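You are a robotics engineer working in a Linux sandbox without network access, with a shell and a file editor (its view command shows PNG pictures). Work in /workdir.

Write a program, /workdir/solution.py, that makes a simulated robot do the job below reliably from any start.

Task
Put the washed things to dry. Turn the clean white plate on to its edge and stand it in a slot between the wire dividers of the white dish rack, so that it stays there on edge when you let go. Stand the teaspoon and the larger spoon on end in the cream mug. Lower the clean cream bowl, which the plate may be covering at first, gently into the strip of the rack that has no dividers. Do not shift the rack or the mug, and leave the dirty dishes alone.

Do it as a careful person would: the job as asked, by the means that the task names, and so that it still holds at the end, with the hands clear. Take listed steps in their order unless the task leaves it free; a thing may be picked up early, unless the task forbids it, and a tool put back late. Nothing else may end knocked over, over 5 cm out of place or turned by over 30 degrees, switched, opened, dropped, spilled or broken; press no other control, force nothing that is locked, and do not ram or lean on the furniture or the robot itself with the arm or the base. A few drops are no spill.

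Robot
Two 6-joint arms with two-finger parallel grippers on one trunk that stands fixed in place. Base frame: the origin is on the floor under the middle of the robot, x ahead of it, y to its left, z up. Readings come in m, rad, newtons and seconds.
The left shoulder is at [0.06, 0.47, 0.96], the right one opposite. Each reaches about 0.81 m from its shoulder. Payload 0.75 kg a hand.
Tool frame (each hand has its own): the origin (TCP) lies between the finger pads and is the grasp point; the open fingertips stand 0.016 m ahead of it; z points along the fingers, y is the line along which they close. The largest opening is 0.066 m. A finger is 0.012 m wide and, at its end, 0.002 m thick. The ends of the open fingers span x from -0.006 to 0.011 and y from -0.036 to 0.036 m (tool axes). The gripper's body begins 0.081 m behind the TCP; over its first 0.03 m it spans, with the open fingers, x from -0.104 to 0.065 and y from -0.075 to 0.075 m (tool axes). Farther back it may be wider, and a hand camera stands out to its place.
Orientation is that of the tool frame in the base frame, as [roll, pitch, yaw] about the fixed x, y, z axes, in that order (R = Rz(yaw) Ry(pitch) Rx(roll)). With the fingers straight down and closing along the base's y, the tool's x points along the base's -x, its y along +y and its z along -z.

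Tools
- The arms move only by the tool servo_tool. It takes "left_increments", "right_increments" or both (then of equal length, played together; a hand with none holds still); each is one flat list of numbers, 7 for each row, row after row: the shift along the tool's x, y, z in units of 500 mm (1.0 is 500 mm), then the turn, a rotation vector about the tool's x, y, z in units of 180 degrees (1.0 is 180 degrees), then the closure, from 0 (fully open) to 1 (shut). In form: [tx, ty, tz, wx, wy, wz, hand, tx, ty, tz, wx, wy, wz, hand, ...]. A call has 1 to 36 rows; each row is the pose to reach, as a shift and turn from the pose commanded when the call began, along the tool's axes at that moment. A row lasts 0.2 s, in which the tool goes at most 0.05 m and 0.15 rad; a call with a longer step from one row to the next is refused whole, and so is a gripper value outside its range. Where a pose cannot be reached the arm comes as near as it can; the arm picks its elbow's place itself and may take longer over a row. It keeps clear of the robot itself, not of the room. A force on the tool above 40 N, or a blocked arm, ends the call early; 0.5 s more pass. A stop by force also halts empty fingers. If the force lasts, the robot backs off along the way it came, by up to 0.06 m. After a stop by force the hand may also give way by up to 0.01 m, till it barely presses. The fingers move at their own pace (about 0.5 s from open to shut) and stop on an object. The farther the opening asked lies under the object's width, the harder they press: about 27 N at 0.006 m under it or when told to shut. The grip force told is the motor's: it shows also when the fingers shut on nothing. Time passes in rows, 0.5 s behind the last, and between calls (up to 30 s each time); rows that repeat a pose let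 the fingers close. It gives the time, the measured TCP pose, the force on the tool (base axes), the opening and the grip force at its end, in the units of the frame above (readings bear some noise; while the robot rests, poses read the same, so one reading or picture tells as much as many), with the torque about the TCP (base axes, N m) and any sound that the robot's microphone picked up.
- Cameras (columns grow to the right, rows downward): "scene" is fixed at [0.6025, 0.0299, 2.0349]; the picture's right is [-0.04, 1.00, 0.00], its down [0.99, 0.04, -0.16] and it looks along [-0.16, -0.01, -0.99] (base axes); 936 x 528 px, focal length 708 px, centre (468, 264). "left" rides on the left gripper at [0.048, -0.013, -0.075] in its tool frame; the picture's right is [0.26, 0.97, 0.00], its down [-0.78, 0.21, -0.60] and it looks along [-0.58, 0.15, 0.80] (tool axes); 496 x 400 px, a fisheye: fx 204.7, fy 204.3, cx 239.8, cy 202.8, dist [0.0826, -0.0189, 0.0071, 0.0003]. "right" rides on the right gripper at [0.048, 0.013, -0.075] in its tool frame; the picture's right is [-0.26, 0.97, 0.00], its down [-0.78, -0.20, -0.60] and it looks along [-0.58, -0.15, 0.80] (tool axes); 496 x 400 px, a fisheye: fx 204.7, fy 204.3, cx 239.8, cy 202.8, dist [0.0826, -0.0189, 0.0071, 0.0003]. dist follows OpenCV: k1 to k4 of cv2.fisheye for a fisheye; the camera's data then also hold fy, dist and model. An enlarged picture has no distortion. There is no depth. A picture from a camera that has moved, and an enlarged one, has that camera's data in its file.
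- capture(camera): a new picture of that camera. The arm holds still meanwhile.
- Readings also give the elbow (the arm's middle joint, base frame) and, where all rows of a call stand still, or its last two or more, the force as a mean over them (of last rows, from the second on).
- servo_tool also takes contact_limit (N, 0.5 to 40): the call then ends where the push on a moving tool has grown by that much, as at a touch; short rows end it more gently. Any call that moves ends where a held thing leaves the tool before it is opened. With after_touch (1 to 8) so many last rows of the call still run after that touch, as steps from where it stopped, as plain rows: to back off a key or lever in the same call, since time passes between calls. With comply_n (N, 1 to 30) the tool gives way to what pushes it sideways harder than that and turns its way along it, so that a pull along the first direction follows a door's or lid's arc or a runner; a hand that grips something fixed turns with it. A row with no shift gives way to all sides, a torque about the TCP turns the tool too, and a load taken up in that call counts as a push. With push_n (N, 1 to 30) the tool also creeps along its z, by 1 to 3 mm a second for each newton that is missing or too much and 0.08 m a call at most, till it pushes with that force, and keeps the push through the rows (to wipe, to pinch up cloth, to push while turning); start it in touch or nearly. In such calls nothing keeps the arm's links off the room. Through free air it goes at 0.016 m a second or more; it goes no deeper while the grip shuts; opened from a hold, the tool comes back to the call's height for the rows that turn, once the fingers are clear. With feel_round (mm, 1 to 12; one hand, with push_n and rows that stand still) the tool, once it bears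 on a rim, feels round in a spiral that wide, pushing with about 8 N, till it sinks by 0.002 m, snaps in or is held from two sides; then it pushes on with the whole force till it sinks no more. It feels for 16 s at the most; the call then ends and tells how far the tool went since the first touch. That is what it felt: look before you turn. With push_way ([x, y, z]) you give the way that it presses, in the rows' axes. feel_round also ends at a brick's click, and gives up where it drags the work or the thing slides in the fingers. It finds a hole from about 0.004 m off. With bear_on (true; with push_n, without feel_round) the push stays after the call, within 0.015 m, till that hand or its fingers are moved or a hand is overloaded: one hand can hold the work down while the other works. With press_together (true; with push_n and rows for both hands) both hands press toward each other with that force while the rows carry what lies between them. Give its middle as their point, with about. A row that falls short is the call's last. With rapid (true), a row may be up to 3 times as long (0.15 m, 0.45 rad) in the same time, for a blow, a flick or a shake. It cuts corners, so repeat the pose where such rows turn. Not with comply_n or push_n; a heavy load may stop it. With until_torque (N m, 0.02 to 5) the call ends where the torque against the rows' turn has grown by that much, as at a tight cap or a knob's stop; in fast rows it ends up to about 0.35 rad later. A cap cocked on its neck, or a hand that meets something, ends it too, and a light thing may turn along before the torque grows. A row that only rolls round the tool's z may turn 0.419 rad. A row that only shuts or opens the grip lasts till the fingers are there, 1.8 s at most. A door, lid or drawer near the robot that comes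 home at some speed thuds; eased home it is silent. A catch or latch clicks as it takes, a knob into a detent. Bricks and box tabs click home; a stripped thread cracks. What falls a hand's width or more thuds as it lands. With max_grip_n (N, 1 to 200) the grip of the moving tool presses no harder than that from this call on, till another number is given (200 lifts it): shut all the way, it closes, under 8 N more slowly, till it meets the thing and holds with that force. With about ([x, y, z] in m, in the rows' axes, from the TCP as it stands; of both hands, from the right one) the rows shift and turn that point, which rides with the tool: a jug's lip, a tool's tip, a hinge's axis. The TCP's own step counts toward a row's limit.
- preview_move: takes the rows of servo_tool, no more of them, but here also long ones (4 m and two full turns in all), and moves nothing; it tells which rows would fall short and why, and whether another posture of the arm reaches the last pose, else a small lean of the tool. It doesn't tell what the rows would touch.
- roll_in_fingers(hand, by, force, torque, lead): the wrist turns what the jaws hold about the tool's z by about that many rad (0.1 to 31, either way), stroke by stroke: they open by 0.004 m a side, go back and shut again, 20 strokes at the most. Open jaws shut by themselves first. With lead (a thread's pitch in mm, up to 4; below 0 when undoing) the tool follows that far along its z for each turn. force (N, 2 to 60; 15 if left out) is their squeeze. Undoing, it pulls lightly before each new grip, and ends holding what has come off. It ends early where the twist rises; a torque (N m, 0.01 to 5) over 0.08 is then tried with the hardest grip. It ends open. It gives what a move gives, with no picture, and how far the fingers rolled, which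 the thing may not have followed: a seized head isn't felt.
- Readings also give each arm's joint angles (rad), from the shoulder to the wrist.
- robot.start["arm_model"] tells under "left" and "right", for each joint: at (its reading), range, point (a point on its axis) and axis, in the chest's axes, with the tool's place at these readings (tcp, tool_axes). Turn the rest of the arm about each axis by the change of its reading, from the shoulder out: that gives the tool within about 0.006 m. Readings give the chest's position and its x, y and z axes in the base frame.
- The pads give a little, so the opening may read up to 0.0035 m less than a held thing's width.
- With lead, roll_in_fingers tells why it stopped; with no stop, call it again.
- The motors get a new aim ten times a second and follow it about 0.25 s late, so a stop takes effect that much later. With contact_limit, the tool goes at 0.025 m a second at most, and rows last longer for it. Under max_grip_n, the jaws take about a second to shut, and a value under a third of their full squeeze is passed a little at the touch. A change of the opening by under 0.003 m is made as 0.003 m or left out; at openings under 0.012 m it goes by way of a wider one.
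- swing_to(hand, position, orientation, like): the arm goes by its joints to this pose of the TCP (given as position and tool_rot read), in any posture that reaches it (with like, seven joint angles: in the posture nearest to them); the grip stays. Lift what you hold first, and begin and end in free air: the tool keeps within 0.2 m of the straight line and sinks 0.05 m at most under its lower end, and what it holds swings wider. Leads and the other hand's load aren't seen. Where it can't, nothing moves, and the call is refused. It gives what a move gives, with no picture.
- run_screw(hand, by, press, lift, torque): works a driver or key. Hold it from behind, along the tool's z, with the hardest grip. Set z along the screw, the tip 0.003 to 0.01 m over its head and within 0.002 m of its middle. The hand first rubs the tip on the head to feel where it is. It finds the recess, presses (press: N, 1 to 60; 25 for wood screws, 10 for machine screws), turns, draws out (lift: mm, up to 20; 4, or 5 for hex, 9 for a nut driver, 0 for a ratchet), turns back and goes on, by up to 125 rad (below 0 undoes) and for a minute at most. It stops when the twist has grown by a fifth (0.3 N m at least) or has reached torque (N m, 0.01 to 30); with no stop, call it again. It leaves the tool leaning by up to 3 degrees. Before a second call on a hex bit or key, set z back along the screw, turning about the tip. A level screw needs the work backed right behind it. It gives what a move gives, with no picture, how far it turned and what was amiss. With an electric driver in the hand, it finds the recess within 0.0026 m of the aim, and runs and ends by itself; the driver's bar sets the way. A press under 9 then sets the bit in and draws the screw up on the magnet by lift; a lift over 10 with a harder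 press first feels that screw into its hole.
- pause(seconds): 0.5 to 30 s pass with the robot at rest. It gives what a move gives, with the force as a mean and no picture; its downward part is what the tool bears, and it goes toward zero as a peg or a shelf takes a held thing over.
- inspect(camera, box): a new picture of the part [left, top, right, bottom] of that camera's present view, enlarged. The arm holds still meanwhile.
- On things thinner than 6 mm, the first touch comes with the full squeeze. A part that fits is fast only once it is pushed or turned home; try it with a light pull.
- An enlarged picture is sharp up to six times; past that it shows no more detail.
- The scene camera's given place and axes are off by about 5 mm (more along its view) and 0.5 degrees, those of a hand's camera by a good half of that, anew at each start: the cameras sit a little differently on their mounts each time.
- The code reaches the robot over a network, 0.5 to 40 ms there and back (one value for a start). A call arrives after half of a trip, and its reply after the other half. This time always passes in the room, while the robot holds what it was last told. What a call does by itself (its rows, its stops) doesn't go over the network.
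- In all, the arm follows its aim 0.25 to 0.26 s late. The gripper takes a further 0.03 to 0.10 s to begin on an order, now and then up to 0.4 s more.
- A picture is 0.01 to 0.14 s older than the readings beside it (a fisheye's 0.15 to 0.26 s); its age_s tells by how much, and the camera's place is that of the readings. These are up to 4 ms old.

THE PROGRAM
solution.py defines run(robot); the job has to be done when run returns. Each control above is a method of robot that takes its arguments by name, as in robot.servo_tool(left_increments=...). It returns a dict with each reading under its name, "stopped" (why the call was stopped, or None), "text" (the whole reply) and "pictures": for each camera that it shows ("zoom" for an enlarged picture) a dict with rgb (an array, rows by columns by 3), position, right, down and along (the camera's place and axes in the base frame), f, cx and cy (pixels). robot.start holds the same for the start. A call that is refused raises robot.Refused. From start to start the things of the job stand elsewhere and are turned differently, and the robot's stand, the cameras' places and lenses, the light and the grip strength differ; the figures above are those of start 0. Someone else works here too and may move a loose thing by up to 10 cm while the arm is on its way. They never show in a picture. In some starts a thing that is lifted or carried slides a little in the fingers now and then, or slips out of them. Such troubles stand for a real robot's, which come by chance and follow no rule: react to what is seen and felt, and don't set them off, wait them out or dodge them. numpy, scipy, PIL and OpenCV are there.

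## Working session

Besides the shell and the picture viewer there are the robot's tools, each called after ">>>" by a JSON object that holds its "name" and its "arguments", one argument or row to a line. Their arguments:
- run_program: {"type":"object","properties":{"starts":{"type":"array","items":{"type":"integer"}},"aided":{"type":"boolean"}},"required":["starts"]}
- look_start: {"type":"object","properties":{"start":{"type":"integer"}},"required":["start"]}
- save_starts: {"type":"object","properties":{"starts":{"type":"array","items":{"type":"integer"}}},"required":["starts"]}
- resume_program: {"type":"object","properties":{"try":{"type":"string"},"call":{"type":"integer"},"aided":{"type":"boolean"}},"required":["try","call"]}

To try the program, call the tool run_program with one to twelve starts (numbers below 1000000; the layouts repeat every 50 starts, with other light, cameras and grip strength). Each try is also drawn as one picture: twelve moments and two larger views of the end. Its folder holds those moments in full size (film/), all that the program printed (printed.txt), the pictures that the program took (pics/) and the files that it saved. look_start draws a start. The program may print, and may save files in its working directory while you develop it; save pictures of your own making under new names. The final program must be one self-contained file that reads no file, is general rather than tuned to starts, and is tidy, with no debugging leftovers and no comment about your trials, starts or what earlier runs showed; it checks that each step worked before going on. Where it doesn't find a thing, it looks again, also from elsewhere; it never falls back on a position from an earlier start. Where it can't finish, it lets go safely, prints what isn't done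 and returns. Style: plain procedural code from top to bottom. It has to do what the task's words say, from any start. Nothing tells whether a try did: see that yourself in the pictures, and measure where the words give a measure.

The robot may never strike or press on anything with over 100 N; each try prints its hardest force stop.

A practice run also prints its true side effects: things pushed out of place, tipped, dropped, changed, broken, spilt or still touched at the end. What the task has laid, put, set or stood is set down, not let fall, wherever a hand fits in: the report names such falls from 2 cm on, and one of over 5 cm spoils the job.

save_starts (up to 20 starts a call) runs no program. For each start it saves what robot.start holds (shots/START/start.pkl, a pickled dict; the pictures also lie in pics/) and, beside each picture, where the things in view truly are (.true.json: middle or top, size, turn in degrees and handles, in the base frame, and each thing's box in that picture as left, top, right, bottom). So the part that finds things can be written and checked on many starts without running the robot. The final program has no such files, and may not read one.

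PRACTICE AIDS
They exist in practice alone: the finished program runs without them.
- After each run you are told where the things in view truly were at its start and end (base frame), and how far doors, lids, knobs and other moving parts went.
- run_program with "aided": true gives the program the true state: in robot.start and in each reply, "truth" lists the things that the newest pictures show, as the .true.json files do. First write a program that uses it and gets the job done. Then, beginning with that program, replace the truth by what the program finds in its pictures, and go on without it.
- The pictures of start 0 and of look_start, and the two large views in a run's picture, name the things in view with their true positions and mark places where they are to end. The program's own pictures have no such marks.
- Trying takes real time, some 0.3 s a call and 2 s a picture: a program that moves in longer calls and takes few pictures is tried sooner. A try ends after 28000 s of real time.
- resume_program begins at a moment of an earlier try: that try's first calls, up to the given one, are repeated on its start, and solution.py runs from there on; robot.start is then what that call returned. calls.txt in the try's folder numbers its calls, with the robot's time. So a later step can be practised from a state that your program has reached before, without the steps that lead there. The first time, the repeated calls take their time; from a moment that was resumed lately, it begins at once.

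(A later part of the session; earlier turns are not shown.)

>>> {"name": "run_program", "arguments": {
  "starts": [1,9,22,11],
  "aided": true
}}

```text
start 1: the program ran to its end; ended at 749 s after 487 calls; force stops 0; side effects: none; picture: runs/019_start1/film.png
truly, at the start (base frame, m): side plate middle [0.46, 0.38, 0.972], turned -90.0 degrees; teaspoon middle [0.37, -0.32, 0.907], turned -180.0 degrees; spoon middle [0.309, -0.345, 0.909], turned -180.0 degrees; cereal bowl middle [0.46, 0.38, 0.934], turned -90.0 degrees; dish rack top [0.485, -0.015, 0.924], turned 85.0 degrees; spray bottle trigger middle [0.364, 0.661, 1.125], turned to -0.0 degrees (shut 0.0, open 20.0); spray bottle middle [0.4, 0.655, 1.035], turned -10.0 degrees; mug middle [0.48, -0.318, 0.947], turned -90.0 degrees; kitchen scale tare button middle [0.299, 0.765, 0.919], slid to -0.0 (shut 0.0, open 0.002); dish cloth middle [0.39, -0.747, 0.904], its own corners [[0.253, -0.63, 0.903], [0.267, -0.881, 0.904], [0.526, -0.867, 0.905], [0.509, -0.611, 0.903]], 100% lying open; front ring knob middle [0.613, -0.359, 0.913], turned to 0.0 degrees (shut 0.0, open 270.0); kitchen scale middle [0.385, 0.82, 0.909], turned -90.0 degrees; kettle switch middle [0.596, 0.718, 0.938], turned to 0.0 degrees (shut 0.0, open 14.0)
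truly, at the end (base frame, m): side plate middle [0.349, -0.071, 1.024], turned -5.0 degrees; dish rack top [0.351, -0.044, 0.924], turned 85.0 degrees; teaspoon middle [0.483, -0.279, 0.971], turned -97.0 degrees; spoon middle [0.476, -0.274, 0.983], turned -82.0 degrees; cereal bowl middle [0.482, 0.372, 0.934], turned -78.0 degrees; dish rack top [0.485, -0.015, 0.924], turned 85.0 degrees; spray bottle trigger middle [0.364, 0.661, 1.125], turned to -0.0 degrees (shut 0.0, open 20.0); mug middle [0.48, -0.318, 0.947], turned -90.0 degrees; spray bottle middle [0.4, 0.655, 1.035], turned -10.0 degrees; front ring knob middle [0.613, -0.359, 0.913], turned to 0.0 degrees (shut 0.0, open 270.0); cooker hood low fan button middle [0.604, -0.428, 1.562], slid to -0.0 (shut 0.0, open 0.002); cooker hood high fan button middle [0.604, -0.463, 1.562], slid to -0.0 (shut 0.0, open 0.002)
truly, parts that move: spray bottle trigger turns from 0 (shut) to 20 (open) degrees: -0 at the start, -0 to -0 on the way, -0 at the end; kitchen scale tare button slides from 0 (shut) to 2 (open) mm: -0 at the start, -0 to -0 on the way, -0 at the end; front ring knob turns from 0 (shut) to 270 (open) degrees: 0 at the start, 0 to 0 on the way, 0 at the end; kettle switch turns from 0 (shut) to 14 (open) degrees: 0 at the start, 0 to 0 on the way, 0 at the end; back ring knob turns from 0 (shut) to 270 (open) degrees: 0 at the start, 0 to 0 on the way, 0 at the end; cooker hood low fan button slides from 0 (shut) to 2 (open) mm: -0 at the start, -0 to -0 on the way, -0 at the end; cooker hood high fan button slides from 0 (shut) to 2 (open) mm: -0 at the start, -0 to -0 on the way, -0 at the end; top drawer slides from 0 (shut) to 475 (open) mm: 0 at the start, 0 to 0 on the way, 0 at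 the end

start 9: the program ran to its end; ended at 586 s after 461 calls; force stops 0; side effects: none; picture: runs/019_start9/film.png
truly, at the start (base frame, m): side plate middle [0.56, 0.38, 0.972], turned -90.0 degrees; dish rack top [0.548, 0.04, 0.924], turned -90.0 degrees; teaspoon middle [0.578, -0.284, 0.907], turned -138.0 degrees; drying mug top [0.613, -0.39, 0.907], turned -95.0 degrees; spoon middle [0.409, -0.345, 0.909], turned -180.0 degrees; cereal bowl middle [0.56, 0.38, 0.934], turned -90.0 degrees; dish rack top [0.417, 0.0, 0.924], turned -90.0 degrees; spray bottle trigger middle [0.464, 0.661, 1.125], turned to -0.0 degrees (shut 0.0, open 20.0); spray bottle middle [0.5, 0.655, 1.035], turned -10.0 degrees; dishwasher program dial middle [0.363, -0.413, 0.782], turned to 0.0 degrees (shut 0.0, open 240.0); mug middle [0.611, -0.408, 0.947], turned -95.0 degrees; kitchen scale tare button middle [0.399, 0.765, 0.919], slid to -0.0 (shut 0.0, open 0.002); dish cloth middle [0.49, -0.747, 0.904], its own corners [[0.353, -0.63, 0.903], [0.367, -0.881, 0.904], [0.626, -0.867, 0.905], [0.609, -0.611, 0.903]], 100% lying open
truly, at the end (base frame, m): side plate middle [0.522, 0.157, 1.02], turned -10.0 degrees; dish rack top [0.539, 0.049, 0.924], turned -93.0 degrees; teaspoon middle [0.636, -0.378, 0.973], turned -127.0 degrees; drying mug top [0.613, -0.39, 0.907], turned -95.0 degrees; spoon middle [0.639, -0.396, 0.982], turned 168.0 degrees; cereal bowl middle [0.414, 0.001, 0.967], turned -169.0 degrees; dish rack top [0.406, 0.015, 0.924], turned -93.0 degrees; spray bottle middle [0.5, 0.655, 1.035], turned -10.0 degrees; mug middle [0.611, -0.408, 0.947], turned -95.0 degrees; dishwasher program dial middle [0.363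, -0.413, 0.782], turned to 0.0 degrees (shut 0.0, open 240.0)
truly, parts that move: spray bottle trigger turns from 0 (shut) to 20 (open) degrees: -0 at the start, -0 to -0 on the way, -0 at the end; dishwasher program dial turns from 0 (shut) to 240 (open) degrees: 0 at the start, 0 to 0 on the way, 0 at the end; kitchen scale tare button slides from 0 (shut) to 2 (open) mm: -0 at the start, -0 to -0 on the way, -0 at the end; front ring knob turns from 0 (shut) to 270 (open) degrees: 0 at the start, 0 to 0 on the way, 0 at the end; cooker hood light button slides from 0 (shut) to 2 (open) mm: -0 at the start, -0 to -0 on the way, -0 at the end; kettle switch turns from 0 (shut) to 14 (open) degrees: 0 at the start, 0 to 0 on the way, 0 at the end; top drawer slides from 0 (shut) to 475 (open) mm: 0 at the start, 0 to 0 on the way, 0 at the end; second drawer slides from 0 (shut) to 475 (open) mm: 0 at the start, 0 to 0 on the way, 0 at the end

start 22: the program ran to its end; ended at 708 s after 525 calls; force stops 1, the hardest at 40 N; side effects: none; picture: runs/019_start22/film.png
truly, at the start (base frame, m): side plate middle [0.46, 0.43, 0.972], turned -90.0 degrees; dish rack top [0.448, 0.09, 0.924], turned -90.0 degrees; teaspoon middle [0.344, -0.192, 0.907], turned 178.0 degrees; drying mug top [0.5, -0.372, 0.907], turned 114.0 degrees; spoon middle [0.309, -0.295, 0.909], turned -180.0 degrees; dish rack top [0.317, 0.05, 0.924], turned -90.0 degrees; mug middle [0.493, -0.356, 0.947], turned 114.0 degrees; dish rack middle [0.4, 0.05, 0.963], turned -90.0 degrees; dish cloth middle [0.39, -0.697, 0.904], its own corners [[0.253, -0.58, 0.903], [0.267, -0.831, 0.904], [0.526, -0.817, 0.905], [0.509, -0.561, 0.903]], 100% lying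 open; front ring knob middle [0.613, -0.309, 0.913], turned to 0.0 degrees (shut 0.0, open 270.0)
truly, at the end (base frame, m): side plate middle [0.438, 0.167, 1.021], turned -7.0 degrees; dish rack top [0.448, 0.09, 0.924], turned -90.0 degrees; teaspoon middle [0.493, -0.358, 0.967], turned -106.0 degrees; spoon middle [0.507, -0.348, 0.988], turned -79.0 degrees; cereal bowl middle [0.334, -0.03, 0.967], turned 171.0 degrees; dish rack top [0.317, 0.05, 0.924], turned -90.0 degrees; spray bottle middle [0.4, 0.705, 1.035], turned -10.0 degrees; mug middle [0.493, -0.356, 0.947], turned 114.0 degrees; front ring knob middle [0.613, -0.309, 0.913], turned to 0.0 degrees (shut 0.0, open 270.0); cooker hood light button middle [0.604, -0.329, 1.562], slid to -0.0 (shut 0.0, open 0.002)
truly, parts that move: front ring knob turns from 0 (shut) to 270 (open) degrees: 0 at the start, 0 to 0 on the way, 0 at the end; dishwasher program dial turns from 0 (shut) to 240 (open) degrees: 0 at the start, 0 to 0 on the way, 0 at the end; spray bottle trigger turns from 0 (shut) to 20 (open) degrees: -0 at the start, -0 to -0 on the way, -0 at the end; back ring knob turns from 0 (shut) to 270 (open) degrees: 0 at the start, 0 to 0 on the way, 0 at the end; cooker hood light button slides from 0 (shut) to 2 (open) mm: -0 at the start, -0 to -0 on the way, -0 at the end; kitchen scale tare button slides from 0 (shut) to 2 (open) mm: -0 at the start, -0 to -0 on the way, -0 at the end; top drawer slides from 0 (shut) to 475 (open) mm: 0 at the start, 0 to 0 on the way, 0 at the end; second drawer slides from 0 (shut) to 475 (open) mm: 0 at the start, 0 to 0 on the way, 0 at the end

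start 11: the program ran to its end; ended at 1047 s after 665 calls; force stops 6, the hardest at 44 N; side effects: cereal bowl is still touched; picture: runs/019_start11/film.png
truly, at the start (base frame, m): side plate middle [0.46, 0.33, 0.972], turned -90.0 degrees; teaspoon middle [0.309, -0.33, 0.907], turned -14.0 degrees; spoon middle [0.309, -0.395, 0.909], turned -180.0 degrees; dish rack top [0.416, -0.034, 0.915], turned 0.0 degrees; spray bottle trigger middle [0.364, 0.611, 1.125], turned to -0.0 degrees (shut 0.0, open 20.0); spray bottle middle [0.4, 0.605, 1.035], turned -10.0 degrees; mug middle [0.508, -0.36, 0.947], turned -81.0 degrees; kitchen scale tare button middle [0.299, 0.715, 0.919], slid to -0.0 (shut 0.0, open 0.002); kitchen scale middle [0.385, 0.77, 0.909], turned -90.0 degrees; front ring knob middle [0.613, -0.409, 0.913], turned to 0.0 degrees (shut 0.0, open 270.0); kettle switch middle [0.596, 0.668, 0.938], turned to 0.0 degrees (shut 0.0, open 14.0); dish cloth middle [0.39, -0.797, 0.904], its own corners [[0.253, -0.68, 0.903], [0.267, -0.931, 0.904], [0.526, -0.917, 0.905], [0.509, -0.661, 0.903]], 100% lying open; back ring knob middle [0.613, -0.289, 0.913], turned to 0.0 degrees (shut 0.0, open 270.0)
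truly, at the end (base frame, m): side plate middle [0.474, 0.074, 1.014], turned 92.0 degrees; dish rack top [0.376, 0.097, 0.913], turned 0.0 degrees; teaspoon middle [0.509, -0.332, 0.965], turned -61.0 degrees; spoon middle [0.486, -0.323, 0.985], turned -60.0 degrees; cereal bowl middle [0.362, 0.414, 1.161], turned -180.0 degrees; dish rack top [0.417, -0.034, 0.915], turned 0.0 degrees; spray bottle middle [0.4, 0.605, 1.035], turned -10.0 degrees; mug middle [0.512, -0.361, 0.947], turned -77.0 degrees; front ring knob middle [0.613, -0.409, 0.913], turned to 0.0 degrees (shut 0.0, open 270.0); kettle switch middle [0.596, 0.668, 0.938], turned to 0.0 degrees (shut 0.0, open 14.0); back ring knob middle [0.613, -0.289, 0.913], turned to 0.0 degrees (shut 0.0, open 270.0); kitchen scale middle [0.385, 0.77, 0.909], turned -90.0 degrees
truly, parts that move: spray bottle trigger turns from 0 (shut) to 20 (open) degrees: -0 at the start, -0 to -0 on the way, -0 at the end; kitchen scale tare button slides from 0 (shut) to 2 (open) mm: -0 at the start, -0 to -0 on the way, -0 at the end; front ring knob turns from 0 (shut) to 270 (open) degrees: 0 at the start, 0 to 0 on the way, 0 at the end; kettle switch turns from 0 (shut) to 14 (open) degrees: 0 at the start, 0 to 0 on the way, 0 at the end; back ring knob turns from 0 (shut) to 270 (open) degrees: 0 at the start, 0 to 0 on the way, 0 at the end; dishwasher program dial turns from 0 (shut) to 240 (open) degrees: 0 at the start, 0 to 0 on the way, 0 at the end; kettle lid turns from 0 (shut) to 82 (open) degrees: -0 at the start, -0 to -0 on the way, -0 at the end; top drawer slides from 0 (shut) to 475 (open) mm: 0 at the start, 0 to 0 on the way, 0 at the end
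```

```bash
cd /workdir && wc -l src/*.py
```

```text
   89 src/0_shapes.py
  207 src/1_base.py
  142 src/2_plan.py
  134 src/2b_moves.py
  146 src/3_see.py
  190 src/4_find.py
  222 src/5_job.py
 1130 total
```

```bash
cd /workdir && cat src/5_job.py
```

```text
# ---------------------------------------------------------------------------------- the job

def helper_of(world, arm):
    return world.arms[arm is world.arms[0]]


def pinches(arm):
    return arm.opening == 0 and 0.0008 < arm.width < 0.016


def shortfall(arm, goal):
    return goal[:3, 3] - true_pose(arm)[:3, 3]


def pick(world, arm, name, may_detour):
    """Takes a thing and lifts it. Gives the spot on which it has to be laid first, if any."""
    for _ in range(3):
        (choice, spot), expected = plan_grip(world, arm, name, may_detour), world.things[name]
        arm.opening = WIDEST
        travel(world, arm, way_to_grip(name, expected, choice)[0])
        if not sight(world, glance(world, arm), name, 0.018):
            raise Trouble(f"the {name} is not where it was")
        if length(difference(world.things[name], expected)[:3]) < 0.012:
            break
    arm.retreat = true_pose(arm)
    set_grip(arm, OPENING[name])
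    slide(arm, way_to_grip(name, world.things[name], choice)[1])
    if not sight(world, snapshot(arm), name, 0.008):
        raise Trouble(f"the {name} has been moved")
    way = way_to_grip(name, world.things[name], choice)
    if name in SPOON_SCALE:
        creep(arm, [way[2] @ shift(z=-0.012), way[2], shift(z=-0.008) @ way[2]], 2, 14)
    else:
        creep(arm, [way[2] @ shift(z=-0.015), way[2]], 4, 4)
    if length(shortfall(arm, way[2])) > 0.014:
        raise Trouble(f"the hand was held up on its way to the {name}")
    set_grip(arm, 0)
    if not pinches(arm):
        raise Trouble(f"the fingers did not get the {name}")
    arm.holds, arm.grip, arm.retreat = name, np.linalg.inv(grip_on(name, choice)), way[4]
    slide(arm, way[3], 0.01)
    slide(arm, way[4])
    arm.retreat = None
    return spot


def watch(world, helper, centre):
    """Brings the free hand's camera to bear on a point, from its own side."""
    look_over(world, helper, centre, 0.42, (0.3, -helper.outward))
    glance(world, helper)


def line_up(world, arm, name):
    """Brings the held thing over its place, checks how it hangs, and gives the way down."""
    helper = helper_of(world, arm)
    if name in SPOON_SCALE:
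        look_over(world, arm, world.things["mug"][:3, 3] + [0, 0, 0.095], 0.26, (0.5, 0))
        if not sight(world, glance(world, arm), "mug", 0.018):
            find(world, arm, "mug")
    for _ in range(3):
        choice, cost = choose(partial(rest_cost, world, arm, name, arm.grip), REST_RANGE[name])
        if cost > 0.1:
            raise Trouble(f"there is no room to put the {name} in")
        way = way_to_rest(world, name, choice)
        travel(world, arm, way[0] @ np.linalg.inv(arm.grip))
        watch(world, helper, way[0][:3, 3])
        if not glance(world, arm).shows_rack and name not in SPOON_SCALE:
            stand_by(world, helper)
            stand_by(world, arm)
            find_rack(world)
            raise Trouble("the rack was not seen in its place")
        measure_grip(arm, helper)
        if rest_cost(world, arm, name, arm.grip, choice) < cost + 0.006:
            break
        stand_by(world, helper)
    return way


def let_go(world, arm):
    """Opens the fingers round what has been set down, and draws them back."""
    name, hand = arm.holds, true_pose(arm)
    arm.holds, arm.retreat, world.things[name] = None, hand @ shift(z=-0.07), hand @ arm.grip
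    set_grip(arm, OPENING[name])
    slide(arm, arm.retreat, 0.012)
    arm.retreat = None


def put(world, arm, name):
    """Sets the held thing down in its place."""
    tools = line_up(world, arm, name) @ np.linalg.inv(arm.grip)
    arm.retreat = tools[0]
    beyond = [] if name in SPOON_SCALE else [shift(z=-0.006) @ tools[-1]]
    creep(arm, [*tools, *beyond], 4, 15)
    if length(shortfall(arm, tools[-1])) > 0.018:
        raise Trouble(f"the {name} did not go right down")
    let_go(world, arm)


def is_in_place(world, arm, name):
    """Looks at a thing that has been set down, with both hands' cameras."""
    helper, expected = helper_of(world, arm), world.things[name]
    centre = expected[:3, 3] if name in HEIGHTS else world.things["mug"][:3, 3] + [0, 0, 0.1]
    look_over(world, arm, centre, 0.33, (0.3, -0.5 * arm.outward))
    watch(world, helper, centre)
    glance(world, arm)
    views = [close_up(camera, centre, 0.12) for camera in (arm, helper)]
    if name in SPOON_SCALE:
        return stands_in_mug(world, views, name)
    pose, score = locate_dish(views, name, expected)
    if score < 0.2:
        return False
    world.things[name] = pose
    inside = np.linalg.inv(world.things["rack"]) @ pose
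    across, along, height = inside[:3, 3]
    if name == "plate":
        return abs(inside[Y, Z]) > 0.9 and height < 0.14 and DIVIDERS[0] - 0.01 < along < DIVIDERS[-1] + 0.01
    return inside[Z, Z] > 0.9 and height < 0.11 and across < -0.05


def stands_in_mug(world, views, name):
    """Tells if the views show a spoon's handle leaning on the mug's rim, and notes its pose."""
    mug = world.things["mug"]
    for view in views:
        seen, _ = refine(partial(likeness, [view], OUTLINES["mug"], 1.2), "mug", mug, 0.018)
        view.pose = mug @ np.linalg.inv(seen) @ view.pose

    def leaning(step):
        spin, skew, lean, roll, rise = step
        on_rim = mug @ turn(Z, spin) @ shift(0.031, 0, 0.095) @ turn(Z, skew)
        return on_rim @ shift(-0.087 * np.tan(0.5 + lean), 0, rise - 0.085) @ on_end(name, 0.5 + lean, roll)

    handle = OUTLINES[name][0]
    pose, score = fit(partial(likeness, views, [handle[handle[:, 0, X] < -0.01]], 2), leaning,
                      [4, 0.6, 0.25, 2.5, 0.012], 40000, 100)
    if score > 0.25:
        world.things[name] = pose
    return score > 0.25


def back_off(world, arm, name):
    """After trouble, takes the hand back out."""
    if not (arm.holds and pinches(arm)):
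        arm.holds = None
        set_grip(arm, OPENING[name])
    if arm.retreat is not None:
        goal, arm.retreat = arm.retreat, None
        slide(arm, goal, 0.012)


def set_down(world, arm, spot):
    """Lays the held thing on a spot of the counter, or back where it was taken from."""
    tool = spot @ np.linalg.inv(arm.grip)
    travel(world, arm, shift(z=0.07) @ tool)
    arm.retreat = shift(z=0.07) @ tool
    creep(arm, [shift(z=0.02) @ tool, shift(z=-0.004) @ tool], 3, 10)
    let_go(world, arm)


def attempt(step, *arguments):
    """Runs a step and gives what it gives, or None after trouble."""
    try:
        return step(*arguments)
    except Trouble as trouble:
        print("Trouble:", trouble)
        return None


def move_to_place(world, arm, name, again):
    """One go at a thing, from wherever the last one ended. Tells if the thing is in its place."""
    stand_by(world, helper_of(world, arm))
    if not arm.holds:
        if again or name not in world.things:
            find(world, arm, name)
        spot = pick(world, arm, name, True)
        if spot is not None:
            set_down(world, arm, spot)
            pick(world, arm, name, False)
    put(world, arm, name)
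    return is_in_place(world, arm, name)


def put_to_dry(world, arm, name):
    for go in range(6):
        if attempt(move_to_place, world, arm, name, go > 0):
            world.placed.append(name)
            return
        attempt(back_off, world, arm, name)
    for _ in range(2):
        if arm.holds:
            attempt(set_down, world, arm, world.things[name])


def make_arm(robot, side, outward):
    arm = SimpleNamespace(robot=robot, side=side, outward=outward, shoulder=np.array([0.06, 0.47 * outward, 0.96]),
                          error=NO_ERROR, opening=WIDEST, holds=None, grip=None, retreat=None)
    take_reading(arm, robot.start)
    arm.aim, arm.mount = arm.read, calibrate_mount(arm, robot.start["pictures"][side])
    return arm


def get_bearings(world):
    find_rack(world)
    world.middle = np.r_[world.things["rack"][:2, 3], COUNTER]
    for arm in world.arms:
        orient(world, arm)
    return True


def run(robot):
    left, right = make_arm(robot, "left", 1), make_arm(robot, "right", -1)
    world = SimpleNamespace(robot=robot, arms=[left, right], things={}, placed=[], survey=[],
                            middle=np.array([0.42, 0, COUNTER]), left_limit=0.58)
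    steps = [(left, "plate"), (right, "teaspoon"), (right, "spoon"), (left, "bowl")]
    if any(attempt(get_bearings, world) for _ in range(2)):
        for arm, name in steps:
            put_to_dry(world, arm, name)
    for arm in world.arms:
        attempt(stand_by, world, arm)
    undone = [name for _, name in steps if name not in world.placed]
    print("Not put to dry: " + ", ".join(undone) if undone else "All four things are put to dry.")
```

```bash
cd /workdir && cat src/1_base.py src/2b_moves.py
```

```text
"""Puts the washed things to dry: plate on edge in the rack, spoons in the mug, bowl in the rack.

Things are found by fitting outlines to pictures. The rack's wires tell where a camera truly is,
which corrects the arm's readings. Grips, resting places and routes are searched for against a
model of the hand and of the things. Poses are 4 x 4 matrices, lengths metres, angles radians.
"""
from functools import cache, partial
from types import SimpleNamespace

import cv2
import numpy as np
from scipy.spatial.transform import Rotation

X, Y, Z = 0, 1, 2
DEG = np.pi / 180
COUNTER = 0.9
RANDOM = np.random.default_rng(0)


class Trouble(Exception):
    """A step did not work."""


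# ---------------------------------------------------------------------------------- geometry

def shift(x=0.0, y=0.0, z=0.0):
    offset = np.stack(np.broadcast_arrays(x, y, z), -1)
    pose = np.tile(np.eye(4), offset.shape[:-1] + (1, 1))
    pose[..., :3, 3] = offset
    return pose


def turn(axis, angle):
    i, j = (axis + 1) % 3, (axis + 2) % 3
    pose = np.tile(np.eye(4), np.shape(angle) + (1, 1))
    pose[..., i, i] = pose[..., j, j] = np.cos(angle)
    pose[..., j, i], pose[..., i, j] = np.sin(angle), -np.sin(angle)
    return pose


def nudge(pose, step):
    """The pose shifted by step[:3] and turned about its own origin by step[3:], in base axes."""
    spin = Rotation.from_rotvec(step[..., 3:]).as_matrix() @ pose[..., :3, :3]
    moved = shift(*(pose[..., :3, 3] + step[..., :3]).T)
    moved[..., :3, :3] = spin
    return moved


def difference(pose, other):
    """The step that nudges the other pose on to this one."""
    spin = Rotation.from_matrix(pose[:3, :3] @ other[:3, :3].T).as_rotvec()
    return np.r_[pose[:3, 3] - other[:3, 3], spin]


def carry(pose, points):
    return points @ pose[..., :3, :3].swapaxes(-1, -2) + pose[..., None, :3, 3]


def length(vectors):
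    return np.linalg.norm(vectors, axis=-1)


def excess(value):
    return np.maximum(value, 0)


def search(cost, low, high, tries=600, rounds=40, size=40):
    """Differential evolution: the cheapest parameters between low and high, and their cost."""
    pool = RANDOM.uniform(low, high, (tries, len(low)))
    pool[0] = (np.array(low) + high) / 2
    value = np.concatenate([cost(part.T) for part in np.array_split(pool, 1 + tries // 300)])
    keep = np.argsort(value)[:size]
    pool, value = pool[keep], value[keep]
    for _ in range(rounds):
        leaders = pool[RANDOM.choice(np.argsort(value)[:size // 5], size)]
        one, two = pool[RANDOM.integers(size, size=(2, size))]
        trial = pool + RANDOM.uniform(0.3, 0.9, (size, 1)) * (leaders - pool + one - two)
        trial = np.clip(trial, low, high)
        tried = cost(trial.T)
        better = tried < value
        pool[better], value[better] = trial[better], tried[better]
    return pool[value.argmin()], value.min()


# ---------------------------------------------------------------------------------- the arms

UPPER_ARM, ELBOW_OFFSET = np.hypot(0.06, 0.3), np.arctan2(0.06, 0.3)
FOREARM, HAND, WIDEST = 0.3, 0.1997, 0.066
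LOWEST = np.array([-2.9, -1.6, 0.55, -2.9, 0.3, -2.9])
HIGHEST = np.array([2.9, 1.15, 3.0, 2.9, 2.08, 2.9])
# An arm's error is an offset for each joint and a shift of the shoulder.
NO_ERROR = np.zeros(9)
LIKELY_ERROR = np.r_[[0.5 * DEG] * 3, [2.2 * DEG] * 3, 0.01, 0.01, 0.004]

# Balls (x, y, z, radius) that fill a finger, from its inner face, and the rest of the hand.
FINGER = np.array([(0, .0015, .0135, .0025), (.007, .0015, .0135, .0025), (.004, .004, .001, .007),
                   (.0045, .007, -.012, .01), (.004, .011, -.028, .014), (.004, .013, -.045, .018),
                   (.003, .014, -.065, .022)])
PALM = np.array([(x, y, -.093, .022) for x in (-.017, .014) for y in (-.056, -.028, 0, .028, .056)]
                + [(x, y, -.083, .01) for x in (-.026, 0, .023) for y in (-.068, .068)]
                + [(-.087, 0, -.117, .036), (-.05, 0, -.12, .03), (.052, -.013, -.08, .018),
                   (.052, .013, -.08, .018), (.045, 0, -.11, .025)]
                + [(0, 0, z, .04) for z in (-.13, -.165, -.2, -.235)])


def forward(arm, joints, error=NO_ERROR):
    """The forearm's frame at the elbow and the tool's pose for joint readings (..., 6)."""
    base, lift, bend, twist, pitch, roll = np.moveaxis(joints + error[:6], -1, 0)
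    upper_arm = shift(*arm.shoulder + error[6:]) @ turn(Z, base) @ turn(Y, lift)
    elbow = upper_arm @ shift(0.06, 0, 0.3) @ turn(Y, bend)
    wrist = elbow @ shift(z=FOREARM) @ turn(Z, twist) @ turn(Y, pitch) @ turn(Z, roll)
    return elbow, wrist @ shift(z=HAND)


def solve(arm, tool, error=NO_ERROR):
    """The joint readings for a tool pose. Out of reach, the elbow overshoots its limit."""
    wrist = tool[..., :3, 3] - HAND * tool[..., :3, 2]
    x, y, z = np.moveaxis(wrist - arm.shoulder - error[6:], -1, 0)
    span = (x * x + y * y + z * z - UPPER_ARM ** 2 - FOREARM ** 2) / (2 * UPPER_ARM * FOREARM)
    fold = np.arccos(np.clip(span, -1, 1))
    base, bend = np.arctan2(y, x), fold + ELBOW_OFFSET
    lift = np.arctan2(np.hypot(x, y), z) - ELBOW_OFFSET
    lift = lift - np.arctan2(FOREARM * np.sin(fold), UPPER_ARM + FOREARM * np.cos(fold))
    rest = turn(Y, -lift - bend) @ turn(Z, -base) @ tool
    twist = np.arctan2(rest[..., 1, 2], rest[..., 0, 2])
    pitch = np.arccos(np.clip(rest[..., 2, 2], -1, 1))
    roll = np.arctan2(rest[..., 2, 1], -rest[..., 2, 0])
    return np.stack([base, lift, bend - excess(span - 1), twist, pitch, roll], -1) - error[:6]


def hand_balls(opening):
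    finger = FINGER + [0, opening / 2, 0, 0]
    return np.vstack([finger, finger * [1, -1, 1, 1], PALM])


def take_reading(arm, reply):
    arm.read = shift(*reply[arm.side + "_position"])
    arm.read[:3, :3] = Rotation.from_euler("xyz", reply[arm.side + "_tool_rot"]).as_matrix()
    arm.width, arm.support = reply[arm.side + "_gripper_width"], reply[arm.side + "_wrist_force"][Z]


def true_pose(arm):
    return forward(arm, solve(arm, arm.read), arm.error)[1]


def learn_error(arm, hand):
    """Changes the arm's error in the likeliest way that explains a sighting of the hand."""
    joints, believed = solve(arm, arm.read), true_pose(arm)
    slope = np.array([difference(forward(arm, joints, arm.error + probe)[1], believed)
                      for probe in 0.01 * np.diag(LIKELY_ERROR)]).T / 0.01
    arm.error = arm.error + LIKELY_ERROR * (np.linalg.pinv(slope) @ difference(hand, believed))


def follow(arm, poses):
    """Commands these tool poses one after the other."""
    for first in range(0, len(poses), 18):
        part = poses[first:first + 18]
        rows = np.linalg.inv(arm.aim) @ part
        rows = np.c_[rows[:, :3, 3] / 0.5, Rotation.from_matrix(rows[:, :3, :3]).as_rotvec() / np.pi,
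                     np.full(len(part), 1 - arm.opening / WIDEST)]
        try:
            reply = arm.robot.servo_tool(**{arm.side + "_increments": rows.ravel().tolist()})
        except arm.robot.Refused as refusal:
            raise Trouble(f"a move of the {arm.side} arm was refused: {refusal}") from refusal
        take_reading(arm, reply)
        arm.aim = part[-1]
        if reply["stopped"] or "out of reach" in reply["text"]:
            arm.aim = arm.read
            raise Trouble(f"the {arm.side} arm {reply['stopped'] or 'fell short'}")


def joints_for(arm, pose):
    """The joint readings that bring the hand to a true pose, or as near to it as is safe."""
    return np.clip(solve(arm, pose, arm.error), LOWEST - 0.1, HIGHEST + 0.1)


def stepped(start, step, stride):
    count = int(max(length(step[:3]) / stride, length(step[3:]) / 0.08)) + 1
    return nudge(start, np.outer(np.arange(1, count + 1) / count, step))


def slide(arm, goal, stride=0.02):
    """Moves straight to a true pose. The soft arm trails its command, so it goes by the reading."""
    follow(arm, stepped(arm.aim, difference(forward(arm, joints_for(arm, goal))[1], arm.read), stride))


def creep(arm, way, stride, touch):
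    """Feels its way through true poses, stride millimetres at a time, till they end or it is held up.

    Friction alone can stall the arm for some steps, so only on the last millimetres, where a touch
    is expected, does it stop at the first sign of one.
    """
    legs = zip([true_pose(arm), *way], way)
    path = np.vstack([stepped(start, difference(end, start), 0.001) for start, end in legs])
    done = stalls = 0
    while done < len(path) - 2:
        support = arm.support
        slide(arm, path[min(done + stride, len(path) - 1)])
        nearest = length(path[:, :3, 3] - true_pose(arm)[:3, 3]).argmin()
        done, stalls = max(done, nearest), stalls + 1 if nearest < done + stride / 3 else 0
        if stalls > 6 or len(path) - done < touch and (stalls > 1 or arm.support > support + 8):
            return follow(arm, shift(z=[stride / 1000]) @ arm.aim)


def set_grip(arm, opening):
    arm.opening = opening
    follow(arm, np.array([arm.aim] * 3))


# The ranges from which a grip (place, tilt, lean, give) and a resting place (place, spin, roll,
# drop) are chosen. The sign of one more number chooses between two ways round.
GRIP_RANGE = {"plate": [(-4, 4), (19.4 * DEG, 19.4 * DEG), (-10 * DEG, 10 * DEG), (0, 28 * DEG)],
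              "bowl": [(-4, 4), (13 * DEG, 17 * DEG), (-30 * DEG, 30 * DEG), (0, 0)],
              "teaspoon": [(-0.04, 0.012), (-30 * DEG, 30 * DEG), (-35 * DEG, 45 * DEG), (-0.4, 0.4)],
              "spoon": [(-0.05, 0.018), (-30 * DEG, 30 * DEG), (-25 * DEG, 45 * DEG), (-0.3, 0.3)]}
REST_RANGE = {"plate": [(-0.49, 8.49), (-4, 4), (0, 12 * DEG), (0, 0)],
              "bowl": [(-0.12, 0.12), (-4, 4), (0, 0), (0, 0)],
              "teaspoon": [(10 * DEG, 34 * DEG), (-4, 4), (-50 * DEG, 50 * DEG), (0, 0.03)],
              "spoon": [(10 * DEG, 24 * DEG), (-4, 4), (-50 * DEG, 50 * DEG), (0, 0.03)]}
EASY_SPOON_GRIP = (-0.033, 0, 8 * DEG, 0, -1)
OPENING = {"plate": 0.036, "bowl": 0.03, "teaspoon": 0.022, "spoon": 0.027}


def grip_on(name, choice, shut=True):
    """The tool's pose in a thing's frame. As the fingers shut, the thing may give by an angle."""
    place, tilt, lean, give, side = choice
    give = 0 if shut else give
    facing = turn(Z, np.where(side < 0, 0, np.pi))
    if name in SPOON_SCALE:
        dip = 0.016 * np.cos(lean) + 0.006 * abs(np.sin(lean)) + 0.01 * abs(np.sin(tilt))
        return shift(place) @ turn(Z, give) @ turn(X, tilt) @ shift(z=dip) @ turn(Y, np.pi - lean) @ facing
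    if name == "plate":
        rim = shift(-0.094, 0, -0.005) @ turn(Y, np.pi / 2 + tilt + give)
    else:
        rim = shift(-0.0715, 0, -0.007) @ turn(Y, np.pi - tilt)
    return turn(Z, place) @ rim @ turn(X, lean) @ turn(Z, np.pi / 2) @ facing


def way_to_grip(name, pose, choice):
    """Tool poses before the thing, nearly on it, on it, a little over it and well over it."""
    tool = pose @ grip_on(name, choice, shut=False)
    before = tool @ shift(z=-0.07 if name == "plate" else -0.1)
    return np.array([before, tool @ shift(z=-0.03), tool, shift(z=0.04) @ tool, shift(z=0.085) @ tool])


def on_end(name, lean, roll):
    """A spoon's pose as it stands on the tip of its bowl and leans toward x."""
    tip, height, _ = SPOON_SHAPE[-1] * SPOON_SCALE[name]
    return turn(Y, lean + np.pi / 2) @ turn(X, roll + np.pi) @ shift(-tip, 0, -height)


def way_to_rest(world, name, choice):
    """The thing's poses over its resting place, on the way in and at rest."""
    place, spin, roll, drop, side = choice
    if name == "plate":  # The rim enters in the middle of the slot, then makes room for the foot.
        slot = world.things["rack"] @ shift(0.044, DIVIDERS[0] + 0.015 + 0.03 * np.round(place), 0.024)
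        slot = slot @ turn(X, DIVIDER_LEAN) @ turn(Z, np.where(side < 0, 0, np.pi))
        standing = shift(z=0.1) @ turn(X, -np.pi / 2) @ turn(Z, spin)
        return np.array([slot @ shift(0, aside, up) @ turn(X, -share * roll) @ standing
                         for aside, up, share in ((0, 0.088, 1), (0.001, 0.062, 0.8), (0.008, 0.025, 0), (0.009, 0, 0))])
    if name == "bowl":  # The rim passes the rack's wall before the bowl gets wide at the dividers.
        midway = DIVIDERS[0] + 0.015 + 0.03 * np.round((place - DIVIDERS[0] - 0.015) / 0.03)
        return np.array([world.things["rack"] @ shift(across, midway, 0.092 + up) @ turn(Z, spin)
                         for across, up in ((-0.073, 0.115), (-0.073, 0.026), (-0.078, 0.021), (-0.078, 0))])
    mug = shift(*world.things["mug"][:3, 3]) @ turn(Z, spin)
    return np.array([mug @ shift(ahead * np.tan(place), 0, up) @ on_end(name, place, roll)
                     for ahead, up in ((-0.015, 0.125), (-0.02, 0.07), (drop - 0.035, drop + 0.012))])


def grip_cost(world, arm, name, pose, choice):
    place, tilt, lean, give, _ = choice
    way = way_to_grip(name, pose, choice)
    balls = hand_balls(OPENING[name])
    tips = balls[:, Z] > -0.02
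    near = np.maximum(crowding(world, arm, way, balls[tips], 0.012, (name, "counter")),
                      crowding(world, arm, way, balls[~tips], 0.022, (name,)))
    cost = near.max(0) + 0.2 * near.mean(0) + posture_cost(world, arm, way) + 0.004 * lean ** 2 + 0.02 * abs(give)
    if name in SPOON_SCALE:  # Tilted fingertips meet over the counter, and may miss a low handle.
        height = np.interp(place, *SPOON_SHAPE.T[:2] * SPOON_SCALE[name])
        cost += 0.01 * tilt ** 2 + 2 * excess(0.0045 + 0.012 * abs(np.sin(tilt)) - height)
        held = way[2] @ np.linalg.inv(grip_on(name, choice))
        cost += crowding(world, arm, held, BALLS[name], 0, (name, "counter"))
    return cost


def rest_cost(world, arm, name, grip, choice):
    """The grip is the thing's pose in the tool's frame."""
    place, _, roll, drop, _ = choice
    way = way_to_rest(world, name, choice)
    tools = way @ np.linalg.inv(grip)
    tools = np.concatenate([shift(z=0.03) @ tools[:1], tools, tools[-1:] @ shift(z=-0.07)])
    near = crowding(world, arm, tools, hand_balls(OPENING[name]), 0.018, (name,))
    load = crowding(world, arm, way, BALLS[name], 0.03, (name, "rack", "mug", "counter", *SPOON_SCALE))
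    cost = near.max(0) + 0.2 * near.mean(0) + load.max(0) + load_strain(name, grip, tools).max(0)
    if name == "plate":  # The bowl will need a spot within reach, well away from the plate.
        spots = carry(world.things["rack"], shift(-0.076, np.arange(-0.11, 0.11, 0.03))[:, :3, 3])
        aside = abs(carry(np.linalg.inv(way[-1]), spots)[..., Z])
        cost += 0.3 * (excess(length(spots - arm.shoulder) - 0.58) + excess(0.15 - aside)).min(-1)
        cost += 0.01 * roll + 0.003 * (abs(place - 4) > 3.5)
    return cost + 0.15 * drop + excess(drop - 0.01) + posture_cost(world, arm, tools)


def spot_cost(world, spot):
    """A spoon is laid only on bare counter, no farther out than the rack and the mug stand."""
    patch = carry(spot, np.array([(x, y, 0) for x in np.linspace(-0.09, 0.09, 7) for y in (-0.02, 0.02)]))
    bare = np.median([sample(view.roomy, pixels_of(view, patch.reshape(-1, 14, 3))) for view in world.survey], 0)
    beyond = excess(world.middle[X] - 0.13 - patch[..., X]) + excess(patch[..., X] - world.things["mug"][X, 3] - 0.03)
    return 0.2 * excess(0.5 - bare).max(-1).reshape(spot.shape[:-2]) + beyond.max(-1)


def choose(cost, *ranges):
    """The best of a few searches, and its cost."""
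    low, high = np.vstack([[*part, (-1, 1)] for part in ranges]).T
    return min((search(cost, low, high, 1500, 60) for _ in range(4)), key=lambda found: found[1])


def plan_grip(world, arm, name, may_detour):
    """A grip from which a thing can be put in its place. A spoon that lies too cramped for that
    gets some other grip, and a roomier spot to be laid on first."""
    pose = world.things[name]

    def direct_cost(choice):
        grip = np.linalg.inv(grip_on(name, choice[:5]))
        return grip_cost(world, arm, name, pose, choice[:5]) + rest_cost(world, arm, name, grip, choice[5:])

    def spot_for(choice):
        return shift(choice[5], choice[6]) @ pose @ turn(Z, choice[7])

    def detour_cost(choice):
        spot = spot_for(choice)
        grips = ((pose, choice[:5]), (spot, choice[:5]), (spot, EASY_SPOON_GRIP))
        return 0.003 + spot_cost(world, spot) + sum(grip_cost(world, arm, name, *grip) for grip in grips)

    (choice, cost), spot = choose(direct_cost, GRIP_RANGE[name], REST_RANGE[name]), None
    if may_detour and name in SPOON_SCALE and cost > 0.007:
        detour, price = choose(detour_cost, GRIP_RANGE[name], [(-0.2, 0.2), (-0.25, 0.25), (-2, 2)])
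        if price < cost:
            choice, cost, spot = detour, price, spot_for(detour)
    if cost > 0.1:
        raise Trouble(f"there is no room to take the {name}")
    return choice[:5], spot
```

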